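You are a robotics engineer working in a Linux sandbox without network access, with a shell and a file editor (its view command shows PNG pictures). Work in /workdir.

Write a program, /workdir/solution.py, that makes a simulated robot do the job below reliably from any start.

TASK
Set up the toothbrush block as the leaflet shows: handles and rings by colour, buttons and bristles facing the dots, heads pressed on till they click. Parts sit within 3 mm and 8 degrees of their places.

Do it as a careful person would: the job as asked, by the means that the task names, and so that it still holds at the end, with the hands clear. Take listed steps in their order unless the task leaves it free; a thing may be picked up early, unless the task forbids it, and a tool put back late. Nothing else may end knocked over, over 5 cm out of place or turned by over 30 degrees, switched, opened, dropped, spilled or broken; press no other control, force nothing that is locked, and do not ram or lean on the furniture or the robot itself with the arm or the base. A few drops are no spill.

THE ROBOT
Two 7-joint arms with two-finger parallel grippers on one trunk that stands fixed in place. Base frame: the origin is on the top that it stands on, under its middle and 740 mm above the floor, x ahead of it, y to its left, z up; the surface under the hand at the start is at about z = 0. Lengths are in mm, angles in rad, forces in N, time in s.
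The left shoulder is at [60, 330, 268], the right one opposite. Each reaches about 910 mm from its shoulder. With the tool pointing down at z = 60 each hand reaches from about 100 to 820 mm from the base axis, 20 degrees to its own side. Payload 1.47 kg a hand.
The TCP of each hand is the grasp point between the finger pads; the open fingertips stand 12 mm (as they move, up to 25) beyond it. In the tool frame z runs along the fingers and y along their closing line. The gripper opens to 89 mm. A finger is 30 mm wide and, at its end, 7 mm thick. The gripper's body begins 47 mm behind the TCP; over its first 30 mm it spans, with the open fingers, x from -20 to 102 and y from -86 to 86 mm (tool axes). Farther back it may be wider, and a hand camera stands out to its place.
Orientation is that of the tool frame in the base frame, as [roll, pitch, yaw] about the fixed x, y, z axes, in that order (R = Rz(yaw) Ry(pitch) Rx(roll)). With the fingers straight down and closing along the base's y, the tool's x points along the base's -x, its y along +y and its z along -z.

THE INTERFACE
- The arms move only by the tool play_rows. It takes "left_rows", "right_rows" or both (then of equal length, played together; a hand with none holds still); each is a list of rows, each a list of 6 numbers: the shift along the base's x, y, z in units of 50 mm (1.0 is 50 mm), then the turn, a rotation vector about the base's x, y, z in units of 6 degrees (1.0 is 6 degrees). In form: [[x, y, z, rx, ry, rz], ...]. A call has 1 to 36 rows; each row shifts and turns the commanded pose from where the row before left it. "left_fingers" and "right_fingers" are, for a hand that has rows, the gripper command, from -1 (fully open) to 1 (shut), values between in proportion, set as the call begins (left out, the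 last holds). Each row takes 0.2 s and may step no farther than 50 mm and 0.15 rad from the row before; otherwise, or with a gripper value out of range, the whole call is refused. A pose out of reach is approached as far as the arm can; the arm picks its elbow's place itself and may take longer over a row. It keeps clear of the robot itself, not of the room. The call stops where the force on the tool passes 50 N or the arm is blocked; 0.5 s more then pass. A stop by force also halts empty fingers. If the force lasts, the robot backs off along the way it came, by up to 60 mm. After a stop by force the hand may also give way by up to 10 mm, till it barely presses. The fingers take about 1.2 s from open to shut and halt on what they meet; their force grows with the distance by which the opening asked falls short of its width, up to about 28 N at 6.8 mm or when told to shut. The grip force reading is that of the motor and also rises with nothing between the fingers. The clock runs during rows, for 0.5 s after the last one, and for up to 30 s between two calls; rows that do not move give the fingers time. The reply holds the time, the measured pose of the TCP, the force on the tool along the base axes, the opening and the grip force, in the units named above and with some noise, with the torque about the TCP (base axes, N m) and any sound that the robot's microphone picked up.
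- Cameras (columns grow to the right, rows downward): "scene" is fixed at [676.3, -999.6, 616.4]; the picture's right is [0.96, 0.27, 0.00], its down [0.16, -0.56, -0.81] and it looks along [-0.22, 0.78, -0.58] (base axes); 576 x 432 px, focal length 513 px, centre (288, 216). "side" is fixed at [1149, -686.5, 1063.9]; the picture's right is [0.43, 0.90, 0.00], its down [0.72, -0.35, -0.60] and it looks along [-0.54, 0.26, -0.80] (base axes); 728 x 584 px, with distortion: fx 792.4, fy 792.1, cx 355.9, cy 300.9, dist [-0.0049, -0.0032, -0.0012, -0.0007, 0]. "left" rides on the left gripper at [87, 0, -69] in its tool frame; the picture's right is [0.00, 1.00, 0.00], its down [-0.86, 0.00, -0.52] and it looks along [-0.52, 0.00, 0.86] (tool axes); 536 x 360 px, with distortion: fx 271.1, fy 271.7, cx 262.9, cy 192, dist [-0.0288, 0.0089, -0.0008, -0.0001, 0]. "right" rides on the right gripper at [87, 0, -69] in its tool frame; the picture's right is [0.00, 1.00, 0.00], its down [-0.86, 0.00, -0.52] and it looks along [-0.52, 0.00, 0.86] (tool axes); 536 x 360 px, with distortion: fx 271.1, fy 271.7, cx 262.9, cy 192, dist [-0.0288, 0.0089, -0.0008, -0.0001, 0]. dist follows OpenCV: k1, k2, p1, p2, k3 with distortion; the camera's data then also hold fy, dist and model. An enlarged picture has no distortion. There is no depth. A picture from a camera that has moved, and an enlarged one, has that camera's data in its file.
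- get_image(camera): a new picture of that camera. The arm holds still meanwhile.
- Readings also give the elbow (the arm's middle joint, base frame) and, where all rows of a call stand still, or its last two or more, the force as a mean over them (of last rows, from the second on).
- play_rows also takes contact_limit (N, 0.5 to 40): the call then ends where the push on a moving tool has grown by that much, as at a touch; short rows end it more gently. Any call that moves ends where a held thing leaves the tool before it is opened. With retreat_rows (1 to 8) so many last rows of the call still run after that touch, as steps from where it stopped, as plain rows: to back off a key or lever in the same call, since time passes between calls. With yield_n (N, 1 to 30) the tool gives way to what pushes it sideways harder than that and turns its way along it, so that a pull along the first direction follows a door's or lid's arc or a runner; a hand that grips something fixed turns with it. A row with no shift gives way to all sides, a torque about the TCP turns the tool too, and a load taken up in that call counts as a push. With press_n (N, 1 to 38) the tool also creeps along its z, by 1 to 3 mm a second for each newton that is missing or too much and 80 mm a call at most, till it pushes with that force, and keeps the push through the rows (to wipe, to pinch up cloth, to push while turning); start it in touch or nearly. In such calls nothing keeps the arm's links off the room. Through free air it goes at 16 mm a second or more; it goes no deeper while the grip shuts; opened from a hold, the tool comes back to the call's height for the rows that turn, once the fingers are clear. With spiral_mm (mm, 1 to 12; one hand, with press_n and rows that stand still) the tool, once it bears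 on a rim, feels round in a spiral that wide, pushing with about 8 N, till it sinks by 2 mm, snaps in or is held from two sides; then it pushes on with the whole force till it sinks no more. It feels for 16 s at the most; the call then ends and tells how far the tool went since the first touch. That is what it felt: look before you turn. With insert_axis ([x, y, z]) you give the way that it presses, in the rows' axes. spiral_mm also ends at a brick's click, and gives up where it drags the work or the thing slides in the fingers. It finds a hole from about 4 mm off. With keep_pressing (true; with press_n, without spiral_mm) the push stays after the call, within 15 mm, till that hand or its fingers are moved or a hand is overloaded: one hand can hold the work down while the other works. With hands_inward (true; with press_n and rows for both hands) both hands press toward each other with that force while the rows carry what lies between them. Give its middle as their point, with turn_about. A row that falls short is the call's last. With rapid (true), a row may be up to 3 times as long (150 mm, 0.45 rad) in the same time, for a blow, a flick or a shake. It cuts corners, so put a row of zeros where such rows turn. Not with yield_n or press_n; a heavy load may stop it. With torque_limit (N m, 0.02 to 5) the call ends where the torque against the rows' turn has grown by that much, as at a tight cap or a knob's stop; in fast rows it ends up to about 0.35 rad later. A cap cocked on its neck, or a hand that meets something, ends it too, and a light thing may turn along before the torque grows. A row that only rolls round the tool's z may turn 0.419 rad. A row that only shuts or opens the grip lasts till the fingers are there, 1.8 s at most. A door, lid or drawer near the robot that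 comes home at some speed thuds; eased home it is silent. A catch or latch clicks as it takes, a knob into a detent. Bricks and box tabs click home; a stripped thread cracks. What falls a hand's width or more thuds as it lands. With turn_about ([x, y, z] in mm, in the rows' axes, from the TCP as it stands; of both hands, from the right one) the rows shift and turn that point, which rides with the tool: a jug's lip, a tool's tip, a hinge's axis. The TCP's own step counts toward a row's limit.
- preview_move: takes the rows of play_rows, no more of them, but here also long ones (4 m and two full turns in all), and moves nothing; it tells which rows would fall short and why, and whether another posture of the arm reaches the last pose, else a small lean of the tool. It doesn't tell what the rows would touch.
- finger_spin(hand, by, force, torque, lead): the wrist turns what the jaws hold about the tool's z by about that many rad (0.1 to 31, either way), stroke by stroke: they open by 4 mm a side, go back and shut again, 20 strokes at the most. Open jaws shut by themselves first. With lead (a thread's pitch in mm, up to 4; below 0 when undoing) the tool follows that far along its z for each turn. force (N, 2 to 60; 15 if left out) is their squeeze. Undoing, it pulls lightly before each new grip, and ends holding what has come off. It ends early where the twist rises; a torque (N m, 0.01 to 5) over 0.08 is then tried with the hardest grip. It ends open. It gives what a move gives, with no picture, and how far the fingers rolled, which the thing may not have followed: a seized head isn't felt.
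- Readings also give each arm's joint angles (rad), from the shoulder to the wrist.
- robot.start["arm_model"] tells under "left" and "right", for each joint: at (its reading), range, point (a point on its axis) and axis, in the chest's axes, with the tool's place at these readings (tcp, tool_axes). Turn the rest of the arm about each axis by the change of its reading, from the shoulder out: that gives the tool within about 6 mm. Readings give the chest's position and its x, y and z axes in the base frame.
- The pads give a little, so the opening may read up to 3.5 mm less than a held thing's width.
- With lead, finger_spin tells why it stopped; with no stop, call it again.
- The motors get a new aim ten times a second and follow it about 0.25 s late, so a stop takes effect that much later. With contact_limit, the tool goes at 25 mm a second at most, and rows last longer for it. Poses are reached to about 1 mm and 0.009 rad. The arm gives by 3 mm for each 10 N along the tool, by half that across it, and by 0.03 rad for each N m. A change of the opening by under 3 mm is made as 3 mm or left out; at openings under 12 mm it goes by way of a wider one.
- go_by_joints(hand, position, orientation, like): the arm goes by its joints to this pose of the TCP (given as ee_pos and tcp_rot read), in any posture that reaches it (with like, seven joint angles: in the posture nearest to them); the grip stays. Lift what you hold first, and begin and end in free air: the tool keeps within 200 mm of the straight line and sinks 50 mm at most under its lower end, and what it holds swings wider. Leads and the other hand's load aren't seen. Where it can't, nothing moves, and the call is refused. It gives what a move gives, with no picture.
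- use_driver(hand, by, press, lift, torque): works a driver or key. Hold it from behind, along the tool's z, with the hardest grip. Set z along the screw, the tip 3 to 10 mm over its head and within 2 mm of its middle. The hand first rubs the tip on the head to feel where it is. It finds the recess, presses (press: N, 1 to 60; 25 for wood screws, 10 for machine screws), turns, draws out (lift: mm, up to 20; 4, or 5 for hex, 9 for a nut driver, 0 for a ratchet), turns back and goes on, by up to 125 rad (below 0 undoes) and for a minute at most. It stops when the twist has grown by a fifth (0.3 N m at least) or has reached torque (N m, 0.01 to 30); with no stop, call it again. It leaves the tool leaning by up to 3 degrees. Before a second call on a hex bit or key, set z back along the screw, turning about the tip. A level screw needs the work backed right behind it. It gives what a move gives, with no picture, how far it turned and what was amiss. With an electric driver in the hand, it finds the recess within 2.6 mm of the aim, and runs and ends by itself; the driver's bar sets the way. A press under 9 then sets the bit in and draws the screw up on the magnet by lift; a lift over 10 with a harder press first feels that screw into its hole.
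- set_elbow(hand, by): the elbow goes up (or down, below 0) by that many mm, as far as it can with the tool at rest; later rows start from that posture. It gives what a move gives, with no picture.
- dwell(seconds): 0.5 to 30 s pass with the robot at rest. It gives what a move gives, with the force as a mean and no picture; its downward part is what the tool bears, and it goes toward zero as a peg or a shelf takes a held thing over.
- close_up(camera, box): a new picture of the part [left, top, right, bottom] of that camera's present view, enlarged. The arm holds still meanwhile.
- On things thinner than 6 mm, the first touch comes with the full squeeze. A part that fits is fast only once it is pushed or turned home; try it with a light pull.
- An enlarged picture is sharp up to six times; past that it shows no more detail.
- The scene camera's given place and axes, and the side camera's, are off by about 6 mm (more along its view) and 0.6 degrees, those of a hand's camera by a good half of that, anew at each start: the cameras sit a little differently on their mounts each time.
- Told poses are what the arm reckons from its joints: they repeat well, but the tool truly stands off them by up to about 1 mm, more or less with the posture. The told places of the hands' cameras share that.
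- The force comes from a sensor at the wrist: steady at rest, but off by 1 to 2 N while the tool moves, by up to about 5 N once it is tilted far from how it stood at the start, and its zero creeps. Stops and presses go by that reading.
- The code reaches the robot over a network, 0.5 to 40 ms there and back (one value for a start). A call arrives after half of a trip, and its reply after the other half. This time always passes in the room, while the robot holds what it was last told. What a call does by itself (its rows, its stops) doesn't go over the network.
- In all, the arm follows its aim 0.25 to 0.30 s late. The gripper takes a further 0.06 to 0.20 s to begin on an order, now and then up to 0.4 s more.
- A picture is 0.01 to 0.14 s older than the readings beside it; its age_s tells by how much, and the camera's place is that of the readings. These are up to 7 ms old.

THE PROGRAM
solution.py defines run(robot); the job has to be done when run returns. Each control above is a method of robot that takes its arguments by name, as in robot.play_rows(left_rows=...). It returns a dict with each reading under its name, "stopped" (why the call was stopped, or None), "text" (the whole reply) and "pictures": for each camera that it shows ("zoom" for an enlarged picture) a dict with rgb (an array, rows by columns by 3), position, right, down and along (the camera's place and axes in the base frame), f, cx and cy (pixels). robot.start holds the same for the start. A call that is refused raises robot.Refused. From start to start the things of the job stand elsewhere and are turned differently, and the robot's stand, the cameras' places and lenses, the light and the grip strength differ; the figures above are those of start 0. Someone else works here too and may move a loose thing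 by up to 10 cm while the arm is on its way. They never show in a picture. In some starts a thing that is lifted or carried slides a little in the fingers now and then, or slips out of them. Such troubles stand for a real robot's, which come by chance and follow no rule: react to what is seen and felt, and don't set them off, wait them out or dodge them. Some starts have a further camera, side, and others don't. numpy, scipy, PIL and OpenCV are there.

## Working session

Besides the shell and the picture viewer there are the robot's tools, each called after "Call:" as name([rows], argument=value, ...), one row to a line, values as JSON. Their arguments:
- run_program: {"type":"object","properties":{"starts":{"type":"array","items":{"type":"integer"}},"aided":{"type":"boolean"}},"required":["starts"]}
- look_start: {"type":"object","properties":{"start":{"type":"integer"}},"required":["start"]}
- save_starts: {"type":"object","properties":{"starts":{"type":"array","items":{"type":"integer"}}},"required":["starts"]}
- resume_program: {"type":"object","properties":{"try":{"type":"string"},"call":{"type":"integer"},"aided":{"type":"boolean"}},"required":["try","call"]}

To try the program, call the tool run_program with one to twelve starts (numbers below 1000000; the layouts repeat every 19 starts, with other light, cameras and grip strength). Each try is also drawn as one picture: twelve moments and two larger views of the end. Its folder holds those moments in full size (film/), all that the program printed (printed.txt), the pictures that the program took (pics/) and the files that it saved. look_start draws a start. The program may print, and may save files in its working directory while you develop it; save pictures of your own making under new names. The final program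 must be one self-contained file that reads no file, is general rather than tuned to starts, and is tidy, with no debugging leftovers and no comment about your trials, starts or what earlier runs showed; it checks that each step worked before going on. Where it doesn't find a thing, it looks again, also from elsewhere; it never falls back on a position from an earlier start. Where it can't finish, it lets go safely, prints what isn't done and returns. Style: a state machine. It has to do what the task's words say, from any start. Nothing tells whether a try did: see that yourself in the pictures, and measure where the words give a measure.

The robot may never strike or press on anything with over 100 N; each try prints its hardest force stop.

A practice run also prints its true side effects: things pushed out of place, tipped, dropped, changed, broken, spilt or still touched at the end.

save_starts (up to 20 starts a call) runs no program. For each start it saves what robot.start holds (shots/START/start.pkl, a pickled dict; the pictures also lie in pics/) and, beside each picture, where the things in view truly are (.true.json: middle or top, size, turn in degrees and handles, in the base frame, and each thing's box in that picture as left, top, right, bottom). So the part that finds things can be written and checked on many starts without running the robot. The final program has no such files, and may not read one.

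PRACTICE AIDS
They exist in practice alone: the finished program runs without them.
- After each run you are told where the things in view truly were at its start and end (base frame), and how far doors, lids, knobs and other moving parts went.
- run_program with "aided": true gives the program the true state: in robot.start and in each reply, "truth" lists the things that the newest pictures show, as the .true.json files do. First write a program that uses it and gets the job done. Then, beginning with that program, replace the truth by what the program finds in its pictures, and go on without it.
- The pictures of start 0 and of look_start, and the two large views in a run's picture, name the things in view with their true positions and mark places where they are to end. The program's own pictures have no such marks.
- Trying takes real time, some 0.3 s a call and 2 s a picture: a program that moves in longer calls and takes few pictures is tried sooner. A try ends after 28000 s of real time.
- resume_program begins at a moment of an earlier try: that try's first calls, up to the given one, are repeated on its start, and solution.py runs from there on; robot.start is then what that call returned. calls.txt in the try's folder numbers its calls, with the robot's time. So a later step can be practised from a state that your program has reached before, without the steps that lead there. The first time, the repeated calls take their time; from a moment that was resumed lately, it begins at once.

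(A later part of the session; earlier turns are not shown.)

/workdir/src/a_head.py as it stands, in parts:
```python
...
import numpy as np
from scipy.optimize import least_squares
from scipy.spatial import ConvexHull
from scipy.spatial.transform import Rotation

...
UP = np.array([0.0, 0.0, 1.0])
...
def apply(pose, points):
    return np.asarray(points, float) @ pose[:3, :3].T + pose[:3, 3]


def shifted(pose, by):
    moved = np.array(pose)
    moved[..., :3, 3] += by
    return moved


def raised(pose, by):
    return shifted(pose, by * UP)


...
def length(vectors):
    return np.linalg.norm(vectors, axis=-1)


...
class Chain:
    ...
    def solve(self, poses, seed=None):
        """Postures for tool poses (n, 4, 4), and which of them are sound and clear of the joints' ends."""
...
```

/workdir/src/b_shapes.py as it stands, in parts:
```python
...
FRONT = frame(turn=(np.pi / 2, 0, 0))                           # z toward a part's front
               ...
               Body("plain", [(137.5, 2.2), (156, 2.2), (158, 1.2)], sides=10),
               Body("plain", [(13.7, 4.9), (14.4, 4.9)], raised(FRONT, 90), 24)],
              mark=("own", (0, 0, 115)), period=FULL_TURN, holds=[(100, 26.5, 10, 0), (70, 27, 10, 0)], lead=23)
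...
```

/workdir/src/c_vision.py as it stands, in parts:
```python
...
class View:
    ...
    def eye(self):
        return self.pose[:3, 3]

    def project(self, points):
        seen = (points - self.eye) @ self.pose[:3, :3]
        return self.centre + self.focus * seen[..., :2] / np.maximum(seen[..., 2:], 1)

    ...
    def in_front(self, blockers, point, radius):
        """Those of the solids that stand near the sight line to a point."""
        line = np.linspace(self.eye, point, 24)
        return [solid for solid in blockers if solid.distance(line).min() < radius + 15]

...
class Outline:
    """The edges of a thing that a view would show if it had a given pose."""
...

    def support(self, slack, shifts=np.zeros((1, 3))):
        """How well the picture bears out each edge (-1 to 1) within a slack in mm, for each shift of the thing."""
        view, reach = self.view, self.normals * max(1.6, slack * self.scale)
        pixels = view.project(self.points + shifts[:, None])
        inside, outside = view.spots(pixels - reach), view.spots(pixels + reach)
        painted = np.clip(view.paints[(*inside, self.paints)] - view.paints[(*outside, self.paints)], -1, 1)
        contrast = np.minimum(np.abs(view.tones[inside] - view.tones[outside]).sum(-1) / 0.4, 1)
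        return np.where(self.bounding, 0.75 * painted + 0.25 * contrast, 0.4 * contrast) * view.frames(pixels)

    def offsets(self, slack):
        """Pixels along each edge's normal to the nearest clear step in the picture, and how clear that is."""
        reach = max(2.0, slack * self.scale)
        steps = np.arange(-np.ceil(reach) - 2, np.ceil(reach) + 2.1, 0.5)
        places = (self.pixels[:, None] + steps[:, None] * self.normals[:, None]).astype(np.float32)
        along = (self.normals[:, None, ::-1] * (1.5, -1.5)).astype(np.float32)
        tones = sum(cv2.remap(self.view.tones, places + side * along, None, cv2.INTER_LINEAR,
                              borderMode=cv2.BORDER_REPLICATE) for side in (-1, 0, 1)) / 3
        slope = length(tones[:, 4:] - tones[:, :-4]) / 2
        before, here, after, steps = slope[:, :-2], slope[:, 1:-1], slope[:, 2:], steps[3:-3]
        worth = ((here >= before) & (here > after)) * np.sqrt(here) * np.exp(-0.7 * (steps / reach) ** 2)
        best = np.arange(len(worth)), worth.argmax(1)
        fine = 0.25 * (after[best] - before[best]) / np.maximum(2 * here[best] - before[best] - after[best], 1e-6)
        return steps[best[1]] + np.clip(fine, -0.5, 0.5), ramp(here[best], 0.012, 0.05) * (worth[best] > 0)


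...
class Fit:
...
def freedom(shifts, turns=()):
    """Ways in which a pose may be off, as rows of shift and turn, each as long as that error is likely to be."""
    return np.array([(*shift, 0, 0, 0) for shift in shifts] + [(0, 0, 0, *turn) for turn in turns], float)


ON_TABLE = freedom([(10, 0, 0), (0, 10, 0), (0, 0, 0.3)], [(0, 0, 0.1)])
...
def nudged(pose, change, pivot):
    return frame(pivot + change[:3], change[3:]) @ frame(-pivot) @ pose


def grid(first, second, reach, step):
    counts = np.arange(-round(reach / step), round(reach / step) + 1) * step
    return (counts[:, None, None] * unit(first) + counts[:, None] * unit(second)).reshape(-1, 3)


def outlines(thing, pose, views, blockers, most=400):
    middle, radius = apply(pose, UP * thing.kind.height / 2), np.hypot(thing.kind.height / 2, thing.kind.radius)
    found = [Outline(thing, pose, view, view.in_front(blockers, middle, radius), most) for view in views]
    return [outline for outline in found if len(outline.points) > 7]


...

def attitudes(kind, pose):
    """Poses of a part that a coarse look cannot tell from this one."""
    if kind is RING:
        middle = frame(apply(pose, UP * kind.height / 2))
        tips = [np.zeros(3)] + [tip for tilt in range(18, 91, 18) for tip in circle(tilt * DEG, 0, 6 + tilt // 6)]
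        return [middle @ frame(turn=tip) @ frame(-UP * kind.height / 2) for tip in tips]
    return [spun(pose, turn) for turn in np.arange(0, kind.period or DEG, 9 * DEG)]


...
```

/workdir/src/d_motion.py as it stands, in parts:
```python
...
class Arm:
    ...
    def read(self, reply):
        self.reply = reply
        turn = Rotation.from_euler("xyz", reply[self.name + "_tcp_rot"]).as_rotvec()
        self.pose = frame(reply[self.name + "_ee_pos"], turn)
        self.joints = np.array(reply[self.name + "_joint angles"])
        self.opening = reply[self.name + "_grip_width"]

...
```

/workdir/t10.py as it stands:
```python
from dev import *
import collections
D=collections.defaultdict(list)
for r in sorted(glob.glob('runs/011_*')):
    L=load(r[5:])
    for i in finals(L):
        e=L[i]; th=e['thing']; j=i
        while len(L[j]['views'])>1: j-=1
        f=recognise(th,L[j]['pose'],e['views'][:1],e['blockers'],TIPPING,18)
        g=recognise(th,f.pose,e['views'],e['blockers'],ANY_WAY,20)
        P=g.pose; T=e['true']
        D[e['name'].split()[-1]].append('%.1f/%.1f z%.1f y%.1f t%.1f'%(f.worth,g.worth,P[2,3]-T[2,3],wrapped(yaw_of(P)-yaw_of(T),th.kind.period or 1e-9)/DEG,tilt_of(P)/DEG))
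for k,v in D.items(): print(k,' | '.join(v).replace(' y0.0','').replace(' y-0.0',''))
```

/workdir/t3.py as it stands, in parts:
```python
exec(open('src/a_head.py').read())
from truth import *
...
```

View /workdir/pics/m.png

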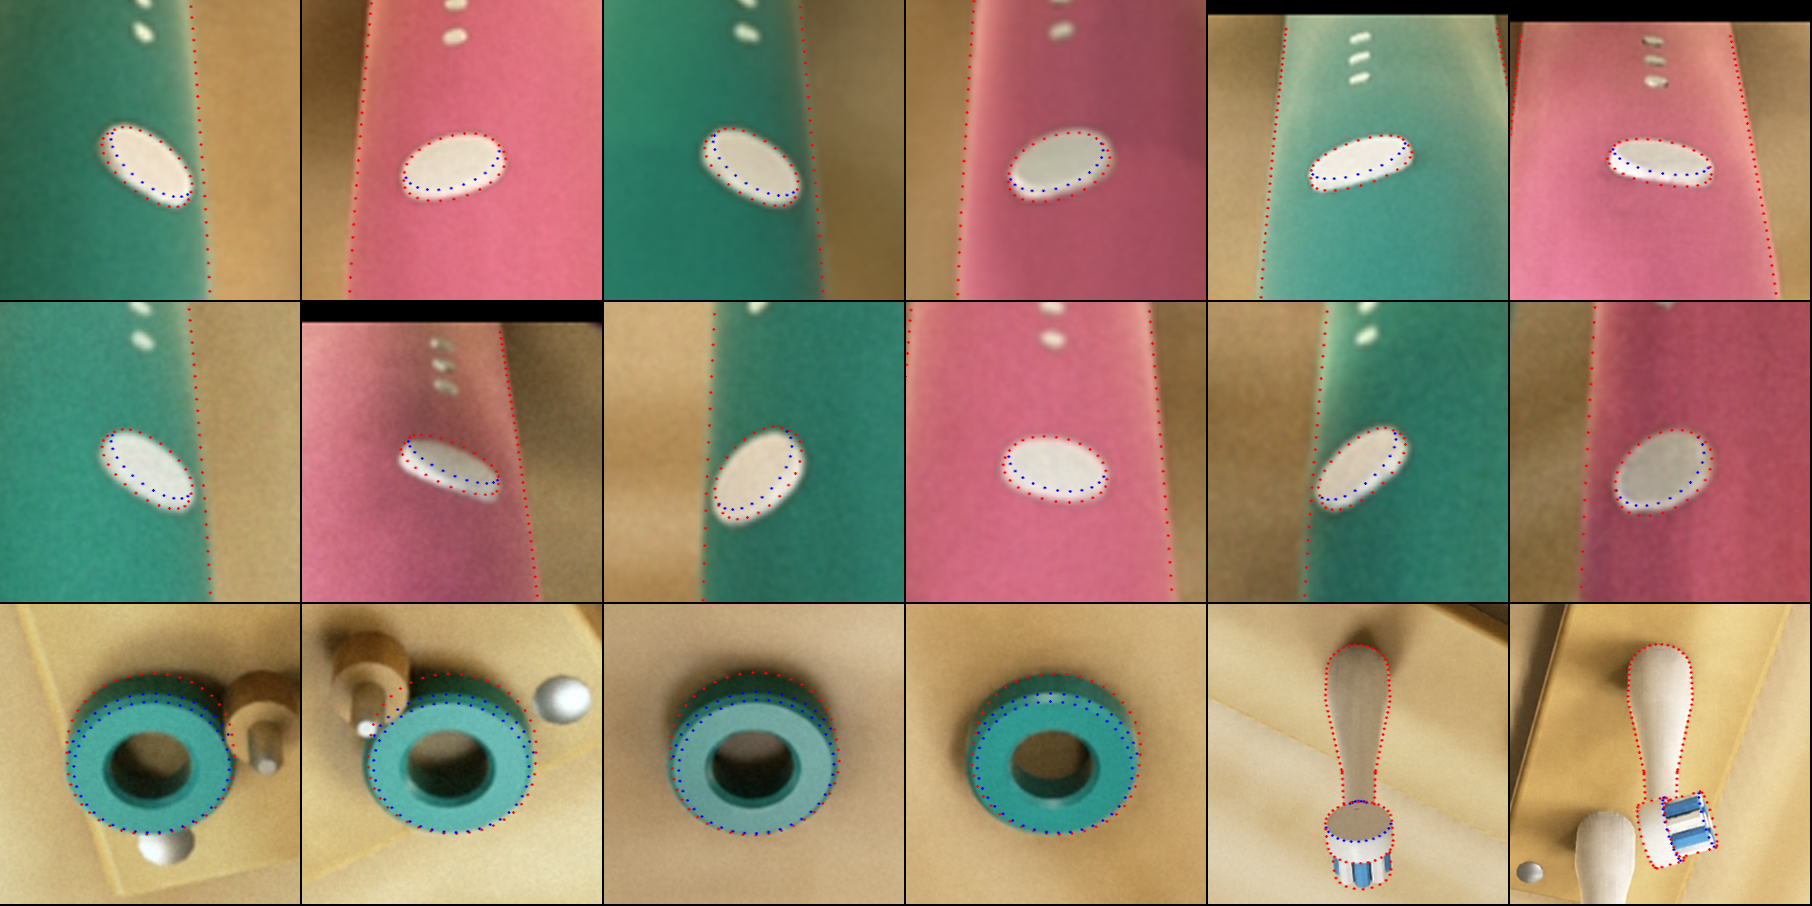

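```bash
cd /workdir; python3 - <<'E'
s=open('src/b_shapes.py').read()
s=s.replace('[(13.7, 4.9), (14.4, 4.9)], raised(FRONT, 90)','[(13.15, 4.95), (14.1, 4.55)], raised(FRONT, 88)')
open('src/b_shapes.py','w').write(s)
s=open('src/c_vision.py').read()
old=s[s.index('def outlines('):s.index('def attitudes(')]
new='''def outlines(thing, pose, views, blockers, most=400, biases=None):
    """A thing's outline in each view.  A bias is the shift by which one view disagrees with the others."""
    middle, radius = apply(pose, UP * thing.kind.height / 2), np.hypot(thing.kind.height / 2, thing.kind.radius)
    return [Outline(thing, shifted(pose, bias), view, view.in_front(blockers, middle, radius), most)
            for view, bias in zip(views, np.zeros((len(views), 3)) if biases is None else biases)]


def slide(thing, pose, views, blockers, ways, reach):
    """The best pose among shifts along the first two ways, from coarse to fine."""
    while reach > 1.2:
        step = max(reach / 7, 0.5)
        shifts = grid(ways[0, :3], ways[1, :3], reach, step)
        support = np.hstack([line.support(step, shifts) for line in outlines(thing, pose, views, blockers, 150)])
        worth = support.sum(1) / max(support.shape[1], 1) - 0.02 * length(shifts) / reach
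        pose, reach = shifted(pose, shifts[worth.argmax()]), 1.5 * step
    return pose


def fit(thing, pose, views, blockers=(), ways=ON_TABLE, reach=8.0, slacks=(2, 1.4, 1, 0.7, 0.45, 0.3)):
    """Draws a thing's outline onto the edges in the views."""
    pose = slide(thing, pose, views, blockers, ways, reach)
    wobble = 0.25 * (len(views) > 1)
    used = np.zeros(len(ways) + 3 * len(views))
    biases = used[len(ways):].reshape(-1, 3)
    for slack in slacks:
        lines = outlines(thing, pose, views, blockers, biases=wobble * biases)
        pivot = apply(pose, UP * thing.kind.height / 2)
        slopes = np.hstack([np.vstack([line.slopes(ways, pivot) for line in lines]),
                            block_diag(*(line.slopes(freedom(wobble * np.eye(3)), pivot) for line in lines))])
        offsets, clear = np.hstack([line.offsets(slack) for line in lines])
        spread = np.hstack([np.full(len(line.points), max(0.6, 0.3 * slack * line.scale)) for line in lines])
        change = np.zeros(len(used))
        for widen in (3, 2, 1, 1):
            weights = 0.15 * clear / (1 + ((offsets - slopes @ change) / (widen * spread)) ** 2) ** 2
            change = np.linalg.solve(slopes.T * weights @ slopes + np.eye(len(used)), slopes.T * weights @ offsets - used)
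        used += change
        pose = nudged(pose, change[:len(ways)] @ ways, pivot)
    return judge(pose, outlines(thing, pose, views, blockers, biases=wobble * biases))


def judge(pose, lines):
    sharp = painted = count = 0
    for line in lines:
        offsets, clear = line.offsets(0.6)
        sharp += clear * (np.abs(offsets) < max(1.0, 0.35 * line.scale)) @ line.bounding
        painted += np.maximum(line.support(1.0), line.support(2.6))[0] @ line.bounding
        count += line.bounding.sum()
    return Fit(pose, sharp / max(count, 12), painted / max(count, 12), max(line.share for line in lines),
               sharp + painted - 0.9 * count)


'''
s=s.replace(old,new)
s=s.replace('''    def support(self''','''    def slopes(self, ways, pivot):
        """Pixels that each edge moves along its normal when the thing moves in each of the ways."""
        moves = ways[:, None, :3] + np.cross(ways[:, None, 3:], self.points - pivot)
        return 100 * np.sum((self.view.project(self.points + 0.01 * moves) - self.pixels) * self.normals, 2).T

    def support(self''')
s=s.replace('''        reach = max(2.0, slack * self.scale)
''','''        if not len(self.points):
            return np.zeros((2, 0))
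        reach = max(2.0, slack * self.scale)
''')
open('src/c_vision.py','w').write(s)
s=open('src/a_head.py').read()
s=s.replace("from scipy.spatial import ConvexHull\n","").replace("from scipy.optimize","from scipy.linalg import block_diag\nfrom scipy.optimize")
open('src/a_head.py','w').write(s)
E
time python3 t10.py
```

```text
handle 1.5/1.6 z0.3 y0.3 t0.3 | 1.7/1.7 z0.3 y-0.2 t0.1 | 1.8/1.6 z0.4 y0.8 t0.1 | 1.7/1.7 z0.6 y-0.8 t0.2 | 1.4/1.6 z0.1 y-0.1 t0.2 | 1.8/1.8 z0.3 y-0.4 t0.1 | 1.6/1.5 z-0.1 y-0.3 t0.1 | 1.9/1.7 z0.2 y0.1 t0.1 | 1.4/1.5 z-0.1 y0.9 t0.3 | 1.8/1.7 z-0.2 y0.3 t0.2 | 1.7/1.6 z0.7 y0.1 t0.1 | 1.8/1.7 z0.4 y0.3 t0.1
ring 1.7/1.9 z0.1 t2.9 | 1.8/1.9 z0.2 t3.4 | 1.8/1.9 z0.1 t2.1 | 1.9/1.9 z0.6 t2.2 | 2.0/2.0 z0.2 t1.9 | 1.7/1.9 z-0.2 t2.9 | 1.7/1.7 z1.4 t16.4 | 1.9/1.9 z0.5 t3.8 | 2.0/1.9 z0.1 t2.3 | 1.9/1.9 z0.5 t4.4 | 1.7/1.8 z-0.2 t4.0 | 1.6/1.9 z10.9 t55.3
tube 1.4/1.5 z1.1 y-1.7 t0.4 | 1.6/1.5 z0.6 y-0.6 t0.1 | 1.4/1.5 z0.6 y-0.4 t0.1 | 1.5/1.3 z0.9 y-0.9 t0.5 | 1.4/1.2 z0.1 y-1.3 t0.5 | 1.6/1.4 z0.9 y0.2 t0.1
beaker 1.7/1.7 z1.2 t0.2 | 1.4/1.6 z0.4 t0.1 | 1.9/1.7 z-0.2 t0.1 | 1.3/1.5 z0.2 t0.2 | 1.9/1.8 z0.4 t0.3 | 1.8/1.8 z0.1 t0.2
cover 2.0/1.9 z0.4 t0.4 | 2.0/2.0 z1.7 t1.6 | 2.0/1.8 z0.2 t0.2 | 2.0/1.9 z0.8 t0.3 | 1.8/1.8 z0.3 t0.3 | 1.9/1.8 z0.5 t0.2 | 2.0/1.8 z0.5 t0.7 | 1.6/1.6 z0.5 t0.3 | 1.9/1.8 z-0.1 t0.8 | 1.9/1.8 z-0.0 t0.8 | 1.9/1.9 z0.1 t0.2 | 1.9/2.0 z-0.5 t0.2
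head 1.7/1.8 z0.6 y-0.9 t0.4 | 1.9/1.6 z0.7 y-0.7 t0.4 | 1.7/1.5 z0.2 y0.5 t0.4 | 1.3/1.5 z0.4 y-0.6 t0.3 | 1.1/1.5 z0.0 y0.3 t0.4 | 1.7/1.5 z-0.1 t0.6 | 1.8/1.4 z-0.1 y-0.1 t0.3 | 1.1/1.4 z0.0 y1.0 t0.3 | 1.4/1.5 z-0.2 y0.1 t0.6 | 1.8/1.6 z-0.4 y-2.2 t0.3 | 1.7/1.7 z-0.4 y0.5 t0.5 | 1.5/1.7 z0.1 y2.2 t0.5
real	0m36.793s
user	0m36.698s
sys	0m0.240s
```

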